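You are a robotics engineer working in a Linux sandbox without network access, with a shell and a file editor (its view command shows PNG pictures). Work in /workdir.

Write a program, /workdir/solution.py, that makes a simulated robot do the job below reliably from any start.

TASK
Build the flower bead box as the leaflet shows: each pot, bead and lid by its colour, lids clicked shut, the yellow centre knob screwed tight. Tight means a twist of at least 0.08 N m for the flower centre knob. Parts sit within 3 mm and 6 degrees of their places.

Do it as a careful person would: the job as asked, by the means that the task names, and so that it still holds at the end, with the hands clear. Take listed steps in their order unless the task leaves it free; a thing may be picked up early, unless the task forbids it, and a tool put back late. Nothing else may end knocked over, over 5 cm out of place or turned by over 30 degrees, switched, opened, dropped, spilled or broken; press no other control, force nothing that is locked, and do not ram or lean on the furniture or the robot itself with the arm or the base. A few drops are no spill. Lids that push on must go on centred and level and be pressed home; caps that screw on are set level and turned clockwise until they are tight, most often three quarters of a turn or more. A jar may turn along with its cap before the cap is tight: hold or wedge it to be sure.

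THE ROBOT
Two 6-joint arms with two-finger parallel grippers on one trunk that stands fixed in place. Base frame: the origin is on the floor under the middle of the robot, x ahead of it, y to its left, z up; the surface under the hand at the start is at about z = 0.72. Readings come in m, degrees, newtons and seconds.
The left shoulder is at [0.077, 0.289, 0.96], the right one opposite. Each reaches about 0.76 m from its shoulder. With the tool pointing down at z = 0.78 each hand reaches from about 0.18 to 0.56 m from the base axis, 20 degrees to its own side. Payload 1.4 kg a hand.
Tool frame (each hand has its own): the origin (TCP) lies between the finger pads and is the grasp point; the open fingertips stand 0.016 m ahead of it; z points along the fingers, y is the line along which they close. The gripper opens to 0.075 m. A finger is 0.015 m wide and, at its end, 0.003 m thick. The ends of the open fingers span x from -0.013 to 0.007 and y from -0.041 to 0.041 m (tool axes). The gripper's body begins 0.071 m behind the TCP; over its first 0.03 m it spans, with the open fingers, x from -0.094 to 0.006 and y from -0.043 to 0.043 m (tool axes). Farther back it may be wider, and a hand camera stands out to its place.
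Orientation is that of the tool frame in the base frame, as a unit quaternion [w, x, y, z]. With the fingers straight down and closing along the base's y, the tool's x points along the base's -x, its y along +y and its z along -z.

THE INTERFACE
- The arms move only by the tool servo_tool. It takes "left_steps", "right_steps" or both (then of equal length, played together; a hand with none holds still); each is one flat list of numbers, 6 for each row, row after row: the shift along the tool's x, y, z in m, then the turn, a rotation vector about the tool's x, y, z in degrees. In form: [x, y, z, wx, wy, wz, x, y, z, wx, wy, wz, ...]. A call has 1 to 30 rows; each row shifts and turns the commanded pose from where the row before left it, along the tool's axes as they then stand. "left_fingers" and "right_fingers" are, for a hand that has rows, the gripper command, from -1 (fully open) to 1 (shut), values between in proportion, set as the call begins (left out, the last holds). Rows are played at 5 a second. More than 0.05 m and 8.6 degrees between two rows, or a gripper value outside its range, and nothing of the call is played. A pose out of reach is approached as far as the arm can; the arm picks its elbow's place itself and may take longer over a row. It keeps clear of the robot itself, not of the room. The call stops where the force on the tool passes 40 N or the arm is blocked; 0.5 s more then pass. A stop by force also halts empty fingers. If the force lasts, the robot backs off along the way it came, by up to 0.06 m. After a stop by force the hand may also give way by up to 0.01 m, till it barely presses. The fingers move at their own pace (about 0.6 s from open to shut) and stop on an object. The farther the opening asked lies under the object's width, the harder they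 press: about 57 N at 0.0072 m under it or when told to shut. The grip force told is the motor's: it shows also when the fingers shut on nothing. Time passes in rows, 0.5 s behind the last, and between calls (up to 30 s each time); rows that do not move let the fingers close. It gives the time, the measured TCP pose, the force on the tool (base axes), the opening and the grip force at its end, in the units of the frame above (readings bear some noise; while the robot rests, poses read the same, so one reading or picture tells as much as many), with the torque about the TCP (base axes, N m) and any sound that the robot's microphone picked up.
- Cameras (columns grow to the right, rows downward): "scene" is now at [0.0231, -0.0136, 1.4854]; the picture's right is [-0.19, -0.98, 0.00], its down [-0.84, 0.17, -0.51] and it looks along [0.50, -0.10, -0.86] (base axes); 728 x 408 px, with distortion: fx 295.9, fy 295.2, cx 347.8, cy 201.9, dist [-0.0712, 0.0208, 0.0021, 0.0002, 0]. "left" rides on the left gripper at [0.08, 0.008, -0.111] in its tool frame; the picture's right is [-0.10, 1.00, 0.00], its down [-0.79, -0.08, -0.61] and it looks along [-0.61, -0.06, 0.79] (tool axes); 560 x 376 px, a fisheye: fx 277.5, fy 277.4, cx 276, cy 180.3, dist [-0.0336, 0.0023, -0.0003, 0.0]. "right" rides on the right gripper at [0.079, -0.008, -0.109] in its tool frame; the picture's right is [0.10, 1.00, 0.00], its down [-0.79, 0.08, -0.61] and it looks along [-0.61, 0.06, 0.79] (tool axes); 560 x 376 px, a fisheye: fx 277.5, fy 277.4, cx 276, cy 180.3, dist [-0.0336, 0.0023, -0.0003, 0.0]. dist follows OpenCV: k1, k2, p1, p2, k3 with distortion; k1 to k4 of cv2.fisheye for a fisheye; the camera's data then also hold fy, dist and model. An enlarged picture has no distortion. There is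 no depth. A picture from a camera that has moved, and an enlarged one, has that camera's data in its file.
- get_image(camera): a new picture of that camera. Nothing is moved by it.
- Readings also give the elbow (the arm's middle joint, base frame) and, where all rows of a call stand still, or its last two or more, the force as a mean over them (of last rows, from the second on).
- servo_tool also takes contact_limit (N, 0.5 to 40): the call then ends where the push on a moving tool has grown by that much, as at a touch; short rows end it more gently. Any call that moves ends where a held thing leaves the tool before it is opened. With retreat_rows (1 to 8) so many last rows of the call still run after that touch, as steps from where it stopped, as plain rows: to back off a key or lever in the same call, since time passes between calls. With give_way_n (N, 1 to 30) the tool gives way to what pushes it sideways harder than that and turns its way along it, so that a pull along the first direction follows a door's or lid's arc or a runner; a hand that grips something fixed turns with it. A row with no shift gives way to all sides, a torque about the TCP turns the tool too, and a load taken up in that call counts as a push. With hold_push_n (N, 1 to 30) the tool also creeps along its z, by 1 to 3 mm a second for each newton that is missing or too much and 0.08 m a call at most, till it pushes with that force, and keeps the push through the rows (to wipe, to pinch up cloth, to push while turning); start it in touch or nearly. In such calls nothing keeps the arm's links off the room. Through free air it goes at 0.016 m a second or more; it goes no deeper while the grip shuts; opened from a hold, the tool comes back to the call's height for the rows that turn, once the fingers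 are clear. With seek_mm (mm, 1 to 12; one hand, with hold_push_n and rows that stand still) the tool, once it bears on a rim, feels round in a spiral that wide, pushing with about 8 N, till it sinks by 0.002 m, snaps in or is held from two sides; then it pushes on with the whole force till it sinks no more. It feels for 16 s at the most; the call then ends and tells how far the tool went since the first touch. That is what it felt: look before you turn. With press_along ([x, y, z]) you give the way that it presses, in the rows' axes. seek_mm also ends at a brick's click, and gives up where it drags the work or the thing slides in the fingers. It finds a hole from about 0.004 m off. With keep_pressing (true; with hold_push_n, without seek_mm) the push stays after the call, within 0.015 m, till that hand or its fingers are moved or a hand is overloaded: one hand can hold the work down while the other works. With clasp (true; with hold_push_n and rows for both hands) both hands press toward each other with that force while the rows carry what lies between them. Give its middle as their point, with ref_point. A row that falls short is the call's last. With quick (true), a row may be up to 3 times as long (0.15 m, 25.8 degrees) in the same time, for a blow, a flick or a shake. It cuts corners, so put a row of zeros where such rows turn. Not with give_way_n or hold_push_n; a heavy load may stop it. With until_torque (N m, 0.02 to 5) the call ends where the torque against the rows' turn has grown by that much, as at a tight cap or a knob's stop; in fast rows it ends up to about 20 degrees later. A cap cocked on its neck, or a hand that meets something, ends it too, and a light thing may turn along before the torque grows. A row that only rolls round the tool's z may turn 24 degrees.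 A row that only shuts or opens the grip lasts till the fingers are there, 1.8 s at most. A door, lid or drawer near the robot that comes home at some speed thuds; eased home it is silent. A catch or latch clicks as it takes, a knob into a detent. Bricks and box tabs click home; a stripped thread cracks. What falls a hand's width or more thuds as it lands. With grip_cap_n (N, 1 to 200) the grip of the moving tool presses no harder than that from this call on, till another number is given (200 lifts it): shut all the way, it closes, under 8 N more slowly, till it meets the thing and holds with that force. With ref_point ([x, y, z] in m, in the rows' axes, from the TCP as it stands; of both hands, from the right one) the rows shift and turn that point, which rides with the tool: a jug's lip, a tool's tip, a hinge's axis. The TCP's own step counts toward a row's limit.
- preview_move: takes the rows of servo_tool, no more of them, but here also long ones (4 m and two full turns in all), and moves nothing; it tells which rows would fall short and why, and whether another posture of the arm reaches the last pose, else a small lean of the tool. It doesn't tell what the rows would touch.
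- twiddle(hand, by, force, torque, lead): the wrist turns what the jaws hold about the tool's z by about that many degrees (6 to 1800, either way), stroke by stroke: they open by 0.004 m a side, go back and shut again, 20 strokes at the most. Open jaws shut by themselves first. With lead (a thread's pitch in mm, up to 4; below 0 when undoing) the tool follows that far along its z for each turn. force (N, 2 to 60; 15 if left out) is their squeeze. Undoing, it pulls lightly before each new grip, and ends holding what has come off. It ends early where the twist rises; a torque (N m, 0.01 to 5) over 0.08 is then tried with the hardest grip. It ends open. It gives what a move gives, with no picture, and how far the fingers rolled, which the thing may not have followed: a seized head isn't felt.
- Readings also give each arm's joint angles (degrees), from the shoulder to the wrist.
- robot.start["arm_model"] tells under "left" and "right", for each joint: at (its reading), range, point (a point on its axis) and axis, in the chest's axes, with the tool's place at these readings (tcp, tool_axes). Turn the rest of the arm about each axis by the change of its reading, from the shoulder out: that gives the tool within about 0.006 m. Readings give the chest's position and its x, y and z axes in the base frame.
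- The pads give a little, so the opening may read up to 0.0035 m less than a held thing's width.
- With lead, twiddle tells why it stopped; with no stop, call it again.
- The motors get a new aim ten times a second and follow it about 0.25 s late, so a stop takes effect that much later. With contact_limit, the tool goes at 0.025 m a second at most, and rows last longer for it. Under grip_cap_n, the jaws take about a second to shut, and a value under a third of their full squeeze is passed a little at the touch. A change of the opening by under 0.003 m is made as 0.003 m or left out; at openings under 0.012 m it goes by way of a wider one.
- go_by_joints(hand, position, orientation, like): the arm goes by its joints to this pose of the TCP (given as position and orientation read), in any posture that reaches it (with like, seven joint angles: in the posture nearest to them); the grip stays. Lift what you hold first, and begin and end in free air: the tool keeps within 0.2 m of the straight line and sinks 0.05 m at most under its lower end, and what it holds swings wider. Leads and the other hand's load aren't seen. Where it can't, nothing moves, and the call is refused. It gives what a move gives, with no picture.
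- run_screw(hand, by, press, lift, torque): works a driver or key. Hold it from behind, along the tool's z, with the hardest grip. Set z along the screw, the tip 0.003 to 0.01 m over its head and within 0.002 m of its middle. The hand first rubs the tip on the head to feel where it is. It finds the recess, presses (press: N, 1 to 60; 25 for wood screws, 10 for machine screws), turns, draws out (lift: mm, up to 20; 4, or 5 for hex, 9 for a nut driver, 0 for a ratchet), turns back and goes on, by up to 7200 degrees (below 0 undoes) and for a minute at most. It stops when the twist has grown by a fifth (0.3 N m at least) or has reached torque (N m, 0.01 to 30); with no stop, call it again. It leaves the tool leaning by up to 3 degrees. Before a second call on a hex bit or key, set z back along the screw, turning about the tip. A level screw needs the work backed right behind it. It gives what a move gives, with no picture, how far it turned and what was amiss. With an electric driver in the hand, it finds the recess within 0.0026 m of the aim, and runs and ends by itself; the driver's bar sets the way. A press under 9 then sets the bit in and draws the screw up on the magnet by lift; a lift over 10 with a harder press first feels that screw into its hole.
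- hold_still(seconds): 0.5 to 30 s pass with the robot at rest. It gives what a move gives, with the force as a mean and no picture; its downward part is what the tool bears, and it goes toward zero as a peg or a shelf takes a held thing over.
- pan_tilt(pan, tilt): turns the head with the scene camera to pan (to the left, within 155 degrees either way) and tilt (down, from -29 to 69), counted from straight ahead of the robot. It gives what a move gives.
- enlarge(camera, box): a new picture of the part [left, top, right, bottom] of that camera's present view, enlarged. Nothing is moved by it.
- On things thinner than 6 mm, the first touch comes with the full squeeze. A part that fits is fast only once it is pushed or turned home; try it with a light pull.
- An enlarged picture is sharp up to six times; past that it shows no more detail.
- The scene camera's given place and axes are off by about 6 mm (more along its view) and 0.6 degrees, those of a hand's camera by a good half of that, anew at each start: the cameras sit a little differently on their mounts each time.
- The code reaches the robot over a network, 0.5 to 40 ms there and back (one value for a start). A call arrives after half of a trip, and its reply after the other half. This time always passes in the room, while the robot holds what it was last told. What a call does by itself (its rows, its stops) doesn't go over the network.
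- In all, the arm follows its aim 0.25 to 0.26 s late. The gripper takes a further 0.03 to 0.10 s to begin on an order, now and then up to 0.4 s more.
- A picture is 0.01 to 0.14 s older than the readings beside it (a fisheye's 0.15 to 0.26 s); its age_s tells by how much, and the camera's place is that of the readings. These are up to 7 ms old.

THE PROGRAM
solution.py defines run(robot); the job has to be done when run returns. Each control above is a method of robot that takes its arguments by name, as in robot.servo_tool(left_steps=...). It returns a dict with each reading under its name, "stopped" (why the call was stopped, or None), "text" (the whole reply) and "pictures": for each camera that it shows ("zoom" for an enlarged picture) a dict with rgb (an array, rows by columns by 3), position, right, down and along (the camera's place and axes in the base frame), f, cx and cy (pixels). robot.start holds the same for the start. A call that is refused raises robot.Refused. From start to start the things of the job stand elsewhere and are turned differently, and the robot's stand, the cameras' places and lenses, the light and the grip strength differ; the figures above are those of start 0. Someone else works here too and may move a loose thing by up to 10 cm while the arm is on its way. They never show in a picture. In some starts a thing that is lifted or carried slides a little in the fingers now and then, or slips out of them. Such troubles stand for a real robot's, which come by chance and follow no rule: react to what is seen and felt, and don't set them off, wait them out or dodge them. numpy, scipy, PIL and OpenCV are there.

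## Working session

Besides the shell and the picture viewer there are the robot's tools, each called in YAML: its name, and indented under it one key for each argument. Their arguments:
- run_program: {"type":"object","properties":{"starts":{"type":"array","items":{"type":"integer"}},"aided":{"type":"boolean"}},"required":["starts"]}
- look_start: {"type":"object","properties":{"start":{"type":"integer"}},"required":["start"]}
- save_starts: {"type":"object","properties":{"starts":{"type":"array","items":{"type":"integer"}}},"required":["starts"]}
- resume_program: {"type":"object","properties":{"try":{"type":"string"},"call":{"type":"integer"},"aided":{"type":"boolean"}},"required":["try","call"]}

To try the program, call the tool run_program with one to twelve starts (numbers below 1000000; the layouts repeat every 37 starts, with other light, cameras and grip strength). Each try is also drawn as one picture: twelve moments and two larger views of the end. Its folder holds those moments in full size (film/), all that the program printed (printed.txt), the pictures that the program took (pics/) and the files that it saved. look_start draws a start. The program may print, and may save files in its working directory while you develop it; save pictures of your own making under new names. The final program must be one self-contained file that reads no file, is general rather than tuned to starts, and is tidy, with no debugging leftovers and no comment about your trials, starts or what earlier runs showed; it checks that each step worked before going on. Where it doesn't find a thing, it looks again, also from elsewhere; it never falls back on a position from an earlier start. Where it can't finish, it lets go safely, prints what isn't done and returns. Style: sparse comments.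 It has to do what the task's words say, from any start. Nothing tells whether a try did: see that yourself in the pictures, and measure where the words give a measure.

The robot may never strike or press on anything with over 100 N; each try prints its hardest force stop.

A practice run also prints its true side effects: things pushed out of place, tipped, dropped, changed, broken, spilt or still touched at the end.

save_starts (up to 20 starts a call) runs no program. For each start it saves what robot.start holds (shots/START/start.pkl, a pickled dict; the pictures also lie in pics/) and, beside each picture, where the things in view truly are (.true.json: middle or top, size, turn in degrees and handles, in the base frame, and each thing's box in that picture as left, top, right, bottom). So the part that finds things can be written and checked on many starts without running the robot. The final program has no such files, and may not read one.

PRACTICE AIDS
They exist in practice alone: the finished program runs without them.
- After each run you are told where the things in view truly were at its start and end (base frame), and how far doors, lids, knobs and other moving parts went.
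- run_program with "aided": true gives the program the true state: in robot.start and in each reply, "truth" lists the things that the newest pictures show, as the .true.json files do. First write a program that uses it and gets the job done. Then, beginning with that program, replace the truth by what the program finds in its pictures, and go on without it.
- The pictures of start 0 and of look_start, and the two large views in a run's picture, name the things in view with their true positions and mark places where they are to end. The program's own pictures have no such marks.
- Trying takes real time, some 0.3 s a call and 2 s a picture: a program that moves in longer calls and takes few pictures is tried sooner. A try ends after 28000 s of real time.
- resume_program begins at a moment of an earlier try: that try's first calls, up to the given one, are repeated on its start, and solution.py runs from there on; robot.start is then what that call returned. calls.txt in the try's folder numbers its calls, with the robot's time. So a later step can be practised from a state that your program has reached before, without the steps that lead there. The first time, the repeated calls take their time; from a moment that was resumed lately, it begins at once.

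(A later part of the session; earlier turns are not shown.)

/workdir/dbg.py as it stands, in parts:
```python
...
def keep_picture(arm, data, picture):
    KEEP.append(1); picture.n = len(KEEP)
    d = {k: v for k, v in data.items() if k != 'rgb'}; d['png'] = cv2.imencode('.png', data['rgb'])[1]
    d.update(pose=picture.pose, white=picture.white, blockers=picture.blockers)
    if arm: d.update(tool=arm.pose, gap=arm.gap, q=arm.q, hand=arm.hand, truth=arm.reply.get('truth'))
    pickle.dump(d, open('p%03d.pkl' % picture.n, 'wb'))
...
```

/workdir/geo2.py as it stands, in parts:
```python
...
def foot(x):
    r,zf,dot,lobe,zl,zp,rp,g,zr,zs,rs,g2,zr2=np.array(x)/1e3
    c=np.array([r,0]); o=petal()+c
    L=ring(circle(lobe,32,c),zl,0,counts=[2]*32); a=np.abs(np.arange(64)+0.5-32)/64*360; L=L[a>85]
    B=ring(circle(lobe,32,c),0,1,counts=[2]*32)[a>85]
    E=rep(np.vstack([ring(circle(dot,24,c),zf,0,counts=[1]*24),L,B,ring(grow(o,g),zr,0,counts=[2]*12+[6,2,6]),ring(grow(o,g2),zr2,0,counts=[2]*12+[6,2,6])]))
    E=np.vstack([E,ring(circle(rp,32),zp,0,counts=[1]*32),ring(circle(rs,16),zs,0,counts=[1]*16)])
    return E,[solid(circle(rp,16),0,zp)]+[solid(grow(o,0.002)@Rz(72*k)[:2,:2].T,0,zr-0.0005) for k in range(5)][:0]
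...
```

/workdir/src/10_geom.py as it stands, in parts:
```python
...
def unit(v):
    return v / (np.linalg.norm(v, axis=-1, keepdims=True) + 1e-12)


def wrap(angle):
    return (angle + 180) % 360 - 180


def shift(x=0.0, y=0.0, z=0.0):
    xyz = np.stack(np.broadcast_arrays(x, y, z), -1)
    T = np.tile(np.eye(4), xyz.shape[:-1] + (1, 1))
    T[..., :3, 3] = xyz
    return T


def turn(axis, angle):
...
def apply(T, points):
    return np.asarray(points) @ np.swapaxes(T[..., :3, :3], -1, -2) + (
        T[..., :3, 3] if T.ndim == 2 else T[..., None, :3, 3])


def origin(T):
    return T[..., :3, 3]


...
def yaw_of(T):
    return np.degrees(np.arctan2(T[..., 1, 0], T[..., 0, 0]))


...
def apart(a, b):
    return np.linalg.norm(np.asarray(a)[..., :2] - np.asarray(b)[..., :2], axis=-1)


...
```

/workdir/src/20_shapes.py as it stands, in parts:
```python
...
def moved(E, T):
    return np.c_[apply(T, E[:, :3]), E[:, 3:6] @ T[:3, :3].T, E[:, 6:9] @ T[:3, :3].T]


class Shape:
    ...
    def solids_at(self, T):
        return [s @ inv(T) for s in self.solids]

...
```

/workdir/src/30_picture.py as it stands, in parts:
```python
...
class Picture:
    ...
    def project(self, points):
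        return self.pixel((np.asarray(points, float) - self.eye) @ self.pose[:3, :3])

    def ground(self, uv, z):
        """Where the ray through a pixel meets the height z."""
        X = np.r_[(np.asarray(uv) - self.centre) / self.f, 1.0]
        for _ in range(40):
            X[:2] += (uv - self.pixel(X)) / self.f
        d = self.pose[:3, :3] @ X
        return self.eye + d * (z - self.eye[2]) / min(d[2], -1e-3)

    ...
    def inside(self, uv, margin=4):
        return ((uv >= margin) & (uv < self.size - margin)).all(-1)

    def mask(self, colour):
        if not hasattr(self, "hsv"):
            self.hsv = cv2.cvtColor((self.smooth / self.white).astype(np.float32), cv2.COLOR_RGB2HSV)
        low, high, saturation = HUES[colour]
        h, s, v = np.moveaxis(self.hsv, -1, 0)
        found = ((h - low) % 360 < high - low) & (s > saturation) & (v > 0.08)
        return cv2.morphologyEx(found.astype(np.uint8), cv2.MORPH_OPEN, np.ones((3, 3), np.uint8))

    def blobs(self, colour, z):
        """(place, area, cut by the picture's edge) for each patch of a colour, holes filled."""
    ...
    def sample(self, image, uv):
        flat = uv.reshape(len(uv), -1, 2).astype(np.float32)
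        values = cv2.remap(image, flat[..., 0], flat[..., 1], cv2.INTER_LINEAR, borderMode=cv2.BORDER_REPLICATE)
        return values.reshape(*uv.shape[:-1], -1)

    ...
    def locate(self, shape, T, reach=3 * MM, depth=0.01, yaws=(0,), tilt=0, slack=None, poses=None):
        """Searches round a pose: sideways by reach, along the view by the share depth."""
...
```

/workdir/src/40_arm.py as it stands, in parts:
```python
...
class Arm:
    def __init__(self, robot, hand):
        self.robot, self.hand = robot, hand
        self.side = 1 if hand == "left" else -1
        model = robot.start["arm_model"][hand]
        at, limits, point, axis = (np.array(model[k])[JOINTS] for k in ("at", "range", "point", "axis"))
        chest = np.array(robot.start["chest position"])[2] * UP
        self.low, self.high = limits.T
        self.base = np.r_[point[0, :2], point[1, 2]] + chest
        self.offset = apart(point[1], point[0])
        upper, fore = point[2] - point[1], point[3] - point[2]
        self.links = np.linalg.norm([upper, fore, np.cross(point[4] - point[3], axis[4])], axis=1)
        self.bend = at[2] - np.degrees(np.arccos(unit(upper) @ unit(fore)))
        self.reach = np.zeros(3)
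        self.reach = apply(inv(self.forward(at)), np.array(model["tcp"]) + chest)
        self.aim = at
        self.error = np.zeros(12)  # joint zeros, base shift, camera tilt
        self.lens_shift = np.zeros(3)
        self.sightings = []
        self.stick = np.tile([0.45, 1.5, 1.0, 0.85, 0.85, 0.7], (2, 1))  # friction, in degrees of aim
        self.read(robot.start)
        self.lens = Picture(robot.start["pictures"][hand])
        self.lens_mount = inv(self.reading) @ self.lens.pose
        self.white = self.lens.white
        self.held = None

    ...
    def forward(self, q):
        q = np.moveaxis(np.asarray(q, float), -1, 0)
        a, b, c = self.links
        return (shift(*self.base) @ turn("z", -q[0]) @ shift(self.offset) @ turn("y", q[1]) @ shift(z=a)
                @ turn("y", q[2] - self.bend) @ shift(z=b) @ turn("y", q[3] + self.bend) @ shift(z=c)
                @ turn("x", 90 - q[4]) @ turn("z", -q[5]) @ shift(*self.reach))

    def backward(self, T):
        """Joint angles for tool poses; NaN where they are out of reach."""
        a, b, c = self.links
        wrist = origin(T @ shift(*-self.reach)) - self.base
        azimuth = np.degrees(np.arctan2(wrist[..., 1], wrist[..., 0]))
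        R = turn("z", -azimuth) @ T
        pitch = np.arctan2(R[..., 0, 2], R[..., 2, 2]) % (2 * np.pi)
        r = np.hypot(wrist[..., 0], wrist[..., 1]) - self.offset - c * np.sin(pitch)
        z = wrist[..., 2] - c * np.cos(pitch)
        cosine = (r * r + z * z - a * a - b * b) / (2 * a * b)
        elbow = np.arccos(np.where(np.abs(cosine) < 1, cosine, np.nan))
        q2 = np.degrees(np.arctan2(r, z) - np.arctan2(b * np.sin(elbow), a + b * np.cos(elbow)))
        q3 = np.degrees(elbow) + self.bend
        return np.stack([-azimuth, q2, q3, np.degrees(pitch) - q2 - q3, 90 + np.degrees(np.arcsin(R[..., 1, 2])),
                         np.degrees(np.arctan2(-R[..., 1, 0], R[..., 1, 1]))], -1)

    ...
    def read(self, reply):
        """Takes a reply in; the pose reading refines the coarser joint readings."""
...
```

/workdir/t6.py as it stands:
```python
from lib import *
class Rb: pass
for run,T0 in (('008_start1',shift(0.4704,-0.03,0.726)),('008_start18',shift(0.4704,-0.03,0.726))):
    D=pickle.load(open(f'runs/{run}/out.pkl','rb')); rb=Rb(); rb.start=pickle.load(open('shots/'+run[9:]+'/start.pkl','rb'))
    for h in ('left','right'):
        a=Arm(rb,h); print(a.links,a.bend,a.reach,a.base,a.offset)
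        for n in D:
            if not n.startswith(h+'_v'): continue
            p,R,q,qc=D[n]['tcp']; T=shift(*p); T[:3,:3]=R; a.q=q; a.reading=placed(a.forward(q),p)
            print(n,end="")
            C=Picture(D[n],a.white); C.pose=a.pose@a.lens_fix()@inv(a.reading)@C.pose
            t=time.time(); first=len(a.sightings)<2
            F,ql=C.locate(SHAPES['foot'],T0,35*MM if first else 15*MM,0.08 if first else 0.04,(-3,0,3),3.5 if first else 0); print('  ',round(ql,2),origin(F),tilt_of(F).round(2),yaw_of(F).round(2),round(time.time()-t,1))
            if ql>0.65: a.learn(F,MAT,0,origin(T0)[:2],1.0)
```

```bash
cd /workdir; python3 - <<'E'
s=open('src/40_arm.py').read()
s=s.replace('turn("z", -q[0]) @ shift(self.offset)','turn("z", -s * q[0]) @ shift(self.offset)')
s=s.replace('''@ turn("x", 90 - q[4]) @ turn("z", -q[5])''','''@ turn("x", s * (90 - q[4])) @ turn("z", -s * q[5])''')
s=s.replace('''        a, b, c = self.links
        return (shift''','''        (a, b, c), s = self.links, self.side
        return (shift''')
s=s.replace('''        return np.stack([-azimuth, q2, q3, np.degrees(pitch) - q2 - q3, 90 + np.degrees(np.arcsin(R[..., 1, 2])),
                         np.degrees(np.arctan2(-R[..., 1, 0], R[..., 1, 1]))], -1)''','''        q5 = 90 + self.side * np.degrees(np.arcsin(np.clip(R[..., 1, 2], -1, 1)))
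        q6 = self.side * np.degrees(np.arctan2(-R[..., 1, 0], R[..., 1, 1]))
        return np.stack([-self.side * azimuth, q2, q3, np.degrees(pitch) - q2 - q3, q5, q6], -1)''')
open('src/40_arm.py','w').write(s)
E
sed -i "s/('008_start18',shift(0.4704,-0.03,0.726))/('008_start18',shift(0.4704,0.02,0.726))/" t6.py; python3 t6.py | grep -v "learn . *[1-4] " | cut -c1-150 | awk 'NR>13' | grep -v "learn \(left\|right\) [1-478] "
cat > src/50_scene.py <<'E'
# ---------------------------------------------------------------- the table

REST = {"pot": 0.0, "lid": 0.0, "bead": 8 * MM, "knob": 0.0, "foot": 0.0}  # origin above the surface
RADIUS = {"pot": 35 * MM, "lid": 35 * MM, "bead": 10 * MM, "knob": 27 * MM, "foot": 92 * MM}
HOME = {"pot": shift(), "bead": shift(z=11 * MM), "lid": shift(z=19 * MM)}  # from the seat's floor
LEVEL = (0.02, 0.02, 0.002, 0.5, 0.5, 10)


class Part:
    def __init__(self, kind, colour):
        self.kind, self.colour, self.shape = kind, colour, SHAPES[kind]
        self.pose = None
        self.surveyed = None  # its place in the scene camera, until it is touched
        self.mark = 0  # changes whenever it may have moved
        self.fitted = None  # its pose on the foot

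    def __str__(self):
        return "%s %s" % (self.colour, self.kind)

    def put(self, pose, surveyed=False):
        self.pose, self.mark = pose, next(Table.marks)
        self.surveyed = origin(pose)[:2] if surveyed else np.full(2, np.nan)


class Table:
    """Where the mat and the parts are."""
    marks = itertools.count(1)

    def __init__(self, robot):
        self.robot = robot
        self.foot, self.knob = Part("foot", "pink"), Part("knob", "yellow")
        self.parts = {(k, c): Part(k, c) for k in ("pot", "bead", "lid") for c in COLOURS}
        self.parts.update({("knob", "yellow"): self.knob, ("foot", "pink"): self.foot})
        self.lens = None

    def off_mat(self, p):
        """Distance from the mat's edge, below zero on the mat."""
        p = np.asarray(p)
        return (np.abs((p[..., :2] - self.mat_centre) @ self.mat_axes) - self.mat_half).max(-1)

    def surface(self, p):
        return np.where(self.off_mat(p) < 0, MAT, TABLE)

    def where(self, part):
        return part.pose if part.fitted is None else self.foot.pose @ part.fitted

    def others(self, *excepted):
        return [(p, self.where(p)) for p in self.parts.values() if p not in excepted and self.where(p) is not None]

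    def block(self, picture, *excepted):
        for part, T in self.others(*excepted):
            picture.blockers += part.shape.solids_at(T)
        return picture

    def assembly(self):
        """The foot with what is fitted on it, as one shape."""
        shape = Shape([self.foot.shape.fixed])
        shape.solids = list(self.foot.shape.solids)
        for part in self.parts.values():
            if part.fitted is not None and part.kind != "bead":
                shape.fixed = np.vstack([shape.fixed, moved(part.shape.fixed, part.fitted)])
                shape.solids += part.shape.solids_at(part.fitted)
        return shape

    def find_mat(self, picture):
        xs, ys = np.arange(0.2, 0.95, 0.002), np.arange(-0.8, 0.8, 0.002)
        grid = np.stack(np.broadcast_arrays(xs[:, None], ys, MAT), -1)
        uv = picture.project(grid)
        green = picture.sample(picture.mask("mat") * np.float32(1), uv)[..., 0] * picture.inside(uv) > 0.5
        green = cv2.morphologyEx(green.astype(np.uint8), cv2.MORPH_OPEN, np.ones((3, 21), np.uint8))
        outline = max(cv2.findContours(green, cv2.RETR_EXTERNAL, cv2.CHAIN_APPROX_NONE)[0], key=cv2.contourArea)
        corners = cv2.boxPoints(cv2.minAreaRect(outline))[:, ::-1] * 0.002 + [xs[0], ys[0]]
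        sides = sorted([corners[1] - corners[0], corners[2] - corners[1]], key=np.linalg.norm)
        self.mat_centre, self.mat_axes = corners.mean(0), unit(np.array(sides)).T
        self.mat_half = np.linalg.norm(sides, axis=1) / 2 + MM
        self.front, self.back = self.mat_centre[0] + np.array([-1, 1]) * self.mat_half[0]

    def zoom(self, points):
        uv = self.lens.project(points)
        box = [int(v) for v in (*np.maximum(uv.min(0), 0), *np.minimum(uv.max(0), self.lens.size - 1))]
        data = self.robot.enlarge(camera="scene", box=box)["pictures"]["zoom"]
        picture = Picture(data, self.lens.white)
        keep_picture(None, data, picture)  #D
        return picture

    def overview(self):
        """Enlarged scene pictures that cover the work area."""
        if self.lens is None:
            self.robot.pan_tilt(pan=0, tilt=60)
            self.lens = Picture(self.robot.get_image(camera="scene")["pictures"]["scene"])
            self.find_mat(self.lens)
        rows = ((0.19, self.front + 0.08), (self.front - 0.03, self.back - 0.03))
        return [self.zoom([(x, self.mat_centre[1] + y + dy, MAT) for x in xs for dy in (-0.22, 0.22)])
                for xs in rows for y in (-0.31, 0, 0.31)]

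    def patches(self, picture, colour):
        return [(p, area) for p, area, cut in picture.blobs(colour, TABLE + 15 * MM)
                if not cut and area > 0.6e-4 and 0.12 < p[0] < self.back - 0.015
                and abs(p[1] - self.mat_centre[1]) < 0.6]

    def find_foot(self, pictures):
        found = []
        for picture in pictures:
            dots = {c: [p for p, _ in self.patches(picture, c)] for c in COLOURS}
            pink = [(p, area) for p, area in self.patches(picture, "pink") if area > 30e-4]
            for middle, _ in pink:
                turns = [np.exp(1j * (np.arctan2(*(p - middle)[1::-1]) - i * 2 * np.pi / 5))
                         for i, c in enumerate(COLOURS) for p in dots[c] if 0.03 < apart(p, middle) < 0.085]
                if len(turns) >= 3 and abs(np.mean(turns)) > 0.7:
                    T = shift(*middle[:2], self.surface(middle)) @ turn("z", np.angle(np.mean(turns), deg=True))
                    found.append(picture.locate(self.assembly(), T, 0.025, 0, range(-12, 13, 3), slack=LEVEL))
                    show("foot", picture, *found[-1])  #D
        T, quality = max(found, key=lambda item: item[1], default=(None, 0))
        if quality > 0.4:
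            self.foot.put(T, True)
        return quality > 0.4

    def find_loose(self, pictures):
        """The best sighting of each part that is not on the foot."""
        best = {}
        for picture, colour in itertools.product(pictures, COLOURS + ("yellow",)):
            for p, area in self.patches(picture, colour):
                if apart(p, origin(self.foot.pose)) < 0.08:
                    continue
                kinds = ["knob"] if colour == "yellow" else ["bead"] if area < 7e-4 else ["pot", "lid"]
                sightings = []
                for kind in kinds:
                    part, floor = self.parts[kind, colour], self.surface(p)
                    middle = picture.ground(picture.project(p), floor + (12 if kind == "pot" else 8) * MM)
                    T = shift(*middle[:2], floor + REST[kind])
                    if kind == "bead":
                        sightings.append((min(area / 2.8e-4, 2.8e-4 / area), part, T))
                    elif area > 10e-4:
                        yaws = range(0, 36 if kind == "knob" else 360, 9)
                        T, quality = picture.locate(part.shape, T, 12 * MM, 0, yaws, slack=LEVEL)
                        sightings.append((quality, part, T))
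                        show(str(part), picture, T, quality)  #D
                quality, part, T = max(sightings, key=lambda item: item[0], default=(0, None, None))
                if quality > best.get(part, (0.45,))[0] and part.fitted is None:
                    best[part] = quality, T
        return {part: T for part, (_, T) in best.items()}
E
cat > t7.py <<'E'
from lib import *
import lib
fits=[]
def show(tag,pic,T,q): fits.append((tag,pic,T,q))
lib.show=show
for s in (0,2,6,7,9,12,15,16):
    D=pickle.load(open(f'runs/012_start{s}/out.pkl','rb')); t=Table(None); t.lens=Picture(D['full']); t.find_mat(t.lens)
    pics=[Picture(D[i],t.lens.white) for i in range(3)]; t0=time.time(); fits.clear()
    t.find_foot(pics); L=t.find_loose(pics)
    print(s,'mat',t.mat_centre,t.mat_half,t.mat_axes[0],'front %.3f'%t.front,'foot',origin(t.foot.pose),yaw_of(t.foot.pose).round(1),len(L),'%.1fs'%(time.time()-t0))
    print('   ',' '.join('%s:%.2f'%(f[0].split()[-1],f[3]) for f in fits))
    out=[]
    for part,T in L.items():
        c=apply(T,[-0.006,0,0]) if part.kind in('pot','lid') else origin(T); tr=[x for x in D['truth'] if part.kind in x['name']]
        if tr:
            x=min(tr,key=lambda x:apart(x['centre'],c)); out.append('%s(%d,%d%s)'%(part.kind[0],*((c-x['centre'])[:2]*1e3),'' if part.kind=='bead' else '|%d'%wrap(yaw_of(T)-x['yaw']-90)))
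    print('   ',*out)
E
python3 t7.py
```

```text
[0.264  0.2523 0.074 ] 13.768831394106584 [0.0441 0.     0.1663] [ 0.06 -0.3   0.96] 0.02003247363657319
right_v0   0.87 [ 0.4654 -0.0304  0.7258] 3.02 1.69 1.0
right_v1   0.91 [ 0.472  -0.0282  0.7263] 0.46 2.1 1.2
right_v2   0.91 [ 0.4712 -0.0307  0.7253] 0.17 0.32 0.1
right_v3   0.94 [ 0.4706 -0.031   0.7239] 0.17 0.54 0.1
right_v4   0.87 [ 0.4706 -0.0304  0.7264] 0.43 0.45 0.1
  learn right 5 [ 0.8 -0.3  0.7 -2.2  2.4  1.6 -6.5 -1.3  1.6  0.   0.1  0.1] last [ 0.1 -0.8  0.1  0.4 -0.6 -0.6]
right_v7   0.91 [ 0.4719 -0.0315  0.727 ] 0.09 0.52 0.1
  learn right 6 [ 0.8 -0.2  0.6 -2.4  2.4  1.7 -7.1 -1.6  1.6  0.1  0.3  0.1] last [ 0.7 -1.4  0.8  0.4 -0.2  0. ]
right_v10   0.9 [ 0.4714 -0.0303  0.7256] 0.04 0.3 0.1
right_v11   0.91 [ 0.4728 -0.0321  0.7272] 0.12 0.0 0.1
right_v12   0.9 [ 0.4711 -0.0293  0.7258] 0.08 0.39 0.1
  learn right 9 [ 0.8 -0.1  0.5 -2.4  2.3  1.8 -7.7 -1.7  1.7  0.1  0.3  0. ] last [ 0.   0.6 -0.2  0.2 -0.3  0.2]
[0.264  0.2522 0.0739] 13.761811121750625 [ 0.0439 -0.0001  0.1664] [0.06   0.3    0.9601] 0.019948934808655824
left_v1   0.52 [0.4737 0.0282 0.7283] 3.69 -2.6 1.1
left_v2   0.85 [0.4706 0.0309 0.7287] 3.86 -4.35 1.1
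left_v3   0.86 [0.4719 0.0158 0.7262] 1.09 -3.72 1.1
left_v10   0.9 [0.4693 0.0172 0.7266] 0.31 -1.4 0.1
left_v11   0.81 [0.4736 0.0221 0.7233] 0.51 -1.09 0.1
left_v12   0.85 [0.4731 0.0208 0.7266] 0.11 -0.64 0.1
  learn left 5 [ 0.1  1.4 -1.  -3.  -0.9  4.9 -9.3  5.4 -4.2 -0.4 -0.3  0.1] last [ 1.6  1.4  0.3 -0.  -0.5  0.6]
[0.264  0.2522 0.074 ] 13.766492014401166 [0.044  0.     0.1664] [ 0.06   -0.3     0.9601] 0.019981241202688092
right_v0   0.81 [0.4649 0.0228 0.7318] 0.67 0.13 1.9
right_v1   0.84 [0.4726 0.0208 0.7275] 0.42 -0.9 0.8
right_v2   0.84 [0.4691 0.0183 0.7255] 0.17 -0.23 0.1
right_v3   0.91 [0.4709 0.0195 0.7249] 0.13 0.08 0.1
right_v4   0.87 [0.4739 0.0144 0.7249] 0.2 0.0 0.1
  learn right 5 [-0.4  0.2  0.8  0.3 -0.2 -0.4  6.8  3.9 -0.3  0.3 -0.4  0.1] last [ 3.6 -4.4 -0.4  1.2 -0.3 -1. ]
right_v7   0.87 [0.468  0.0223 0.7264] 0.42 -0.16 0.1
  learn right 6 [-0.5  0.1  0.9  0.1 -0.2 -0.6  6.7  4.  -0.4  0.1 -0.3 -0. ] last [-1.4  3.   0.5  0.   1.3  0.1]
right_v10   0.89 [0.4708 0.017  0.7259] 0.04 -0.23 0.1
right_v11   0.83 [0.47   0.0199 0.7272] 0.18 -0.21 0.1
right_v12   0.83 [0.4691 0.0201 0.7258] 0.14 0.04 0.1
  learn right 9 [-0.5  0.1  1.1  0.  -0.2 -0.5  7.1  4.4 -0.3  0.1 -0.3 -0.1] last [-0.7  0.6 -0.2  0.4 -0.5  0.3]
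0 mat [ 0.5793 -0.0857] [0.1748 0.4532] [ 1.     -0.0028] front 0.404 foot [ 0.5187 -0.0852  0.728 ] 0.0 16 1.4s
    foot:0.91 pot:1.00 lid:0.87 pot:1.00 lid:0.83 pot:1.00 lid:0.86 pot:1.00 lid:0.84 pot:1.00 lid:0.88 pot:0.54 lid:0.98 pot:1.00 lid:0.88 pot:0.54 lid:1.00 pot:1.00 lid:0.84 pot:0.53 lid:0.97 pot:0.98 lid:0.80 pot:0.99 lid:0.94 pot:0.57 lid:0.99 pot:1.00 lid:0.86 pot:0.49 lid:0.98 pot:0.50 lid:1.00 pot:0.53 lid:0.98 pot:0.56 lid:0.98 pot:0.49 lid:0.95 knob:0.70
    b(-1,-4) p(0,-3|0) b(0,-3) p(0,-2|0) b(0,-3) p(0,-4|0) p(-1,-2|0) p(-1,-2|0) l(0,-8|0) l(0,-9|1) l(0,-8|0) b(-1,-6) l(1,-7|0) b(-1,-7) l(1,-9|1)
2 mat [0.5834 0.0724] [0.1761 0.4541] [ 1.     -0.0056] front 0.407 foot [0.5223 0.0717 0.7283] 0.3 16 1.3s
    foot:0.89 pot:1.00 lid:0.86 pot:1.00 lid:0.82 pot:1.00 lid:0.82 pot:1.00 lid:0.88 pot:1.00 lid:0.78 pot:0.47 lid:0.97 pot:1.00 lid:0.82 pot:0.53 lid:0.97 pot:0.52 lid:0.97 pot:1.00 lid:0.82 pot:0.47 lid:0.98 pot:0.46 lid:0.99 knob:0.78 pot:0.49 lid:0.98 pot:0.49 lid:0.97 pot:0.44 lid:0.95 pot:0.47 lid:0.98 knob:0.73
    b(1,3) p(2,4|0) b(1,4) p(2,6|0) b(2,2) p(3,3|0) p(0,5|0) p(0,4|0) l(4,-1|1) l(5,-3|0) l(6,-1|1) b(4,0) l(5,0|0) b(1,-1) l(6,-2|0)
6 mat [ 0.6288 -0.0665] [0.1732 0.4511] [-1.      0.0082] front 0.456 foot [ 0.5698 -0.077   0.7251] -0.4 16 1.4s
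    foot:0.92 pot:0.99 lid:0.80 pot:0.95 lid:0.86 pot:0.97 lid:0.83 pot:0.88 lid:0.83 pot:0.99 lid:0.82 pot:0.51 lid:0.97 pot:1.00 lid:0.84 pot:0.59 lid:0.98 pot:1.00 lid:0.87 pot:0.61 lid:0.96 pot:0.96 lid:0.83 pot:0.54 lid:0.98 pot:0.99 lid:0.88 pot:0.50 lid:0.95 pot:0.54 lid:0.95 pot:0.61 lid:1.00 pot:0.59 lid:0.95 pot:0.50 lid:0.96 pot:0.54 lid:0.94 knob:0.99
    b(1,2) p(2,1|0) b(1,2) p(3,2|0) b(0,3) p(1,2|0) p(3,3|0) p(2,2|0) l(-2,5|0) l(-2,5|1) l(-3,5|-1) b(1,4) l(-2,3|0) b(-3,4) l(-4,6|1)
7 mat [ 0.5786 -0.0832] [0.1735 0.4445] [ 0.9998 -0.0183] front 0.405 foot [ 0.5222 -0.0822  0.7236] 0.6 16 1.4s
    foot:0.91 pot:0.99 lid:0.80 pot:1.00 lid:0.94 pot:0.99 lid:0.85 pot:0.98 lid:0.84 pot:1.00 lid:0.85 pot:0.56 lid:0.98 pot:1.00 lid:0.84 pot:0.54 lid:0.96 pot:1.00 lid:0.89 pot:0.99 lid:0.85 pot:0.50 lid:0.98 pot:0.61 lid:0.97 pot:1.00 lid:0.84 pot:0.44 lid:0.94 pot:0.49 lid:0.95 pot:0.47 lid:0.98 pot:0.47 lid:0.96 pot:0.61 lid:0.99 pot:0.43 lid:0.95 knob:0.99
    b(1,-5) p(-3,-6|0) b(1,-7) p(-5,-9|0) b(0,-4) p(-1,-5|1) p(-3,-10|2) p(-2,-7|1) l(5,0|0) l(6,0|0) l(4,0|0) b(4,-1) l(3,0|1) b(4,-1) l(6,1|0)
9 mat [ 0.5239 -0.13  ] [0.1722 0.4483] [ 1.     -0.0079] front 0.352 foot [ 0.4657 -0.1307  0.7258] 0.3 15 1.3s
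    foot:0.87 pot:1.00 lid:0.85 pot:0.96 lid:0.84 pot:0.99 lid:0.82 pot:0.99 lid:0.83 pot:0.48 lid:0.96 pot:0.99 lid:0.79 pot:0.98 lid:0.90 pot:0.93 lid:0.70 pot:0.48 lid:1.00 pot:0.98 lid:0.82 pot:0.54 lid:0.99 pot:0.99 lid:0.84 pot:0.51 lid:0.96 pot:0.52 lid:0.99 pot:0.48 lid:0.97 pot:0.55 lid:0.97 pot:0.49 lid:0.99 knob:0.76
    b(-4,-1) p(-6,-1|0) p(-6,-1|0) p(-6,-1|0) p(-6,-1|0) l(-1,-1|1) b(-4,-1) p(-4,-1|0) l(-2,0|0) b(-1,0) l(-2,-1|0) b(-2,-2) l(-1,-2|1) l(-1,-1|0)
12 mat [ 0.594 -0.08 ] [0.177 0.461] [-1.  0.] front 0.417 foot [ 0.5317 -0.0845  0.7286] -0.1 16 1.4s
    foot:0.90 pot:1.00 lid:0.83 pot:0.97 lid:0.81 pot:0.97 lid:0.80 pot:0.91 lid:0.80 pot:0.99 lid:0.83 pot:0.48 lid:0.98 pot:0.99 lid:0.80 pot:0.51 lid:0.99 pot:0.98 lid:0.83 pot:0.43 lid:0.99 pot:0.97 lid:0.75 pot:0.55 lid:0.98 pot:0.99 lid:0.79 pot:0.45 lid:0.98 pot:0.53 lid:0.99 pot:0.44 lid:0.97 pot:0.55 lid:0.96 pot:0.44 lid:0.99 knob:0.69
    b(10,-2) p(13,-2|0) b(13,-1) p(13,0|0) p(13,-3|0) p(10,0|0) p(11,-1|0) l(12,-7|0) l(13,-9|0) b(12,-3) l(14,-8|0) b(12,-6) l(14,-7|0) b(12,-6) l(14,-10|0)
15 mat [0.572 0.028] [0.173 0.449] [1. 0.] front 0.399 foot [0.5152 0.0248 0.7244] 0.0 16 1.4s
    foot:0.91 pot:1.00 lid:0.85 pot:0.99 lid:0.88 pot:0.98 lid:0.79 pot:0.95 lid:0.70 pot:1.00 lid:0.85 pot:0.53 lid:0.93 pot:1.00 lid:0.84 pot:0.51 lid:0.93 pot:0.61 lid:0.94 pot:0.98 lid:0.85 pot:0.58 lid:0.98 pot:1.00 lid:0.85 pot:0.52 lid:0.97 pot:0.49 lid:0.95 pot:0.57 lid:0.93 pot:0.53 lid:0.91 pot:0.61 lid:0.95 pot:0.54 lid:0.97 knob:0.87
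    b(-4,4) p(-5,3|0) b(-4,4) p(-6,3|0) b(-3,4) p(-5,4|0) p(-5,3|0) p(-5,3|0) l(-4,5|0) l(-4,5|1) l(-5,5|0) b(-4,5) l(-4,4|1) b(-5,4) l(-5,5|0)
16 mat [0.5291 0.06  ] [0.175  0.4528] [ 0.9999 -0.014 ] front 0.354 foot [0.3621 0.0645 0.727 ] 174.4 16 1.4s
    foot:0.87 pot:1.00 lid:0.79 pot:0.99 lid:0.81 pot:1.00 lid:0.87 pot:0.95 lid:0.73 pot:1.00 lid:0.86 pot:0.47 lid:0.97 pot:0.99 lid:0.82 pot:0.58 lid:0.96 pot:0.53 lid:0.96 pot:0.99 lid:0.87 pot:0.58 lid:0.99 pot:0.49 lid:0.92 knob:0.81 pot:0.48 lid:0.96 pot:0.57 lid:0.93 pot:0.49 lid:0.97 pot:0.59 lid:0.98 pot:0.55 lid:0.95 knob:0.78
    b(-2,-11) p(-2,-10|0) b(-2,-10) p(-4,-9|0) b(0,-10) p(-1,-10|0) p(-4,-11|0) p(-3,-10|0) l(3,-12|0) l(4,-13|1) l(3,-11|0) b(0,-12) l(3,-11|0) b(2,-13) l(5,-12|0)
```

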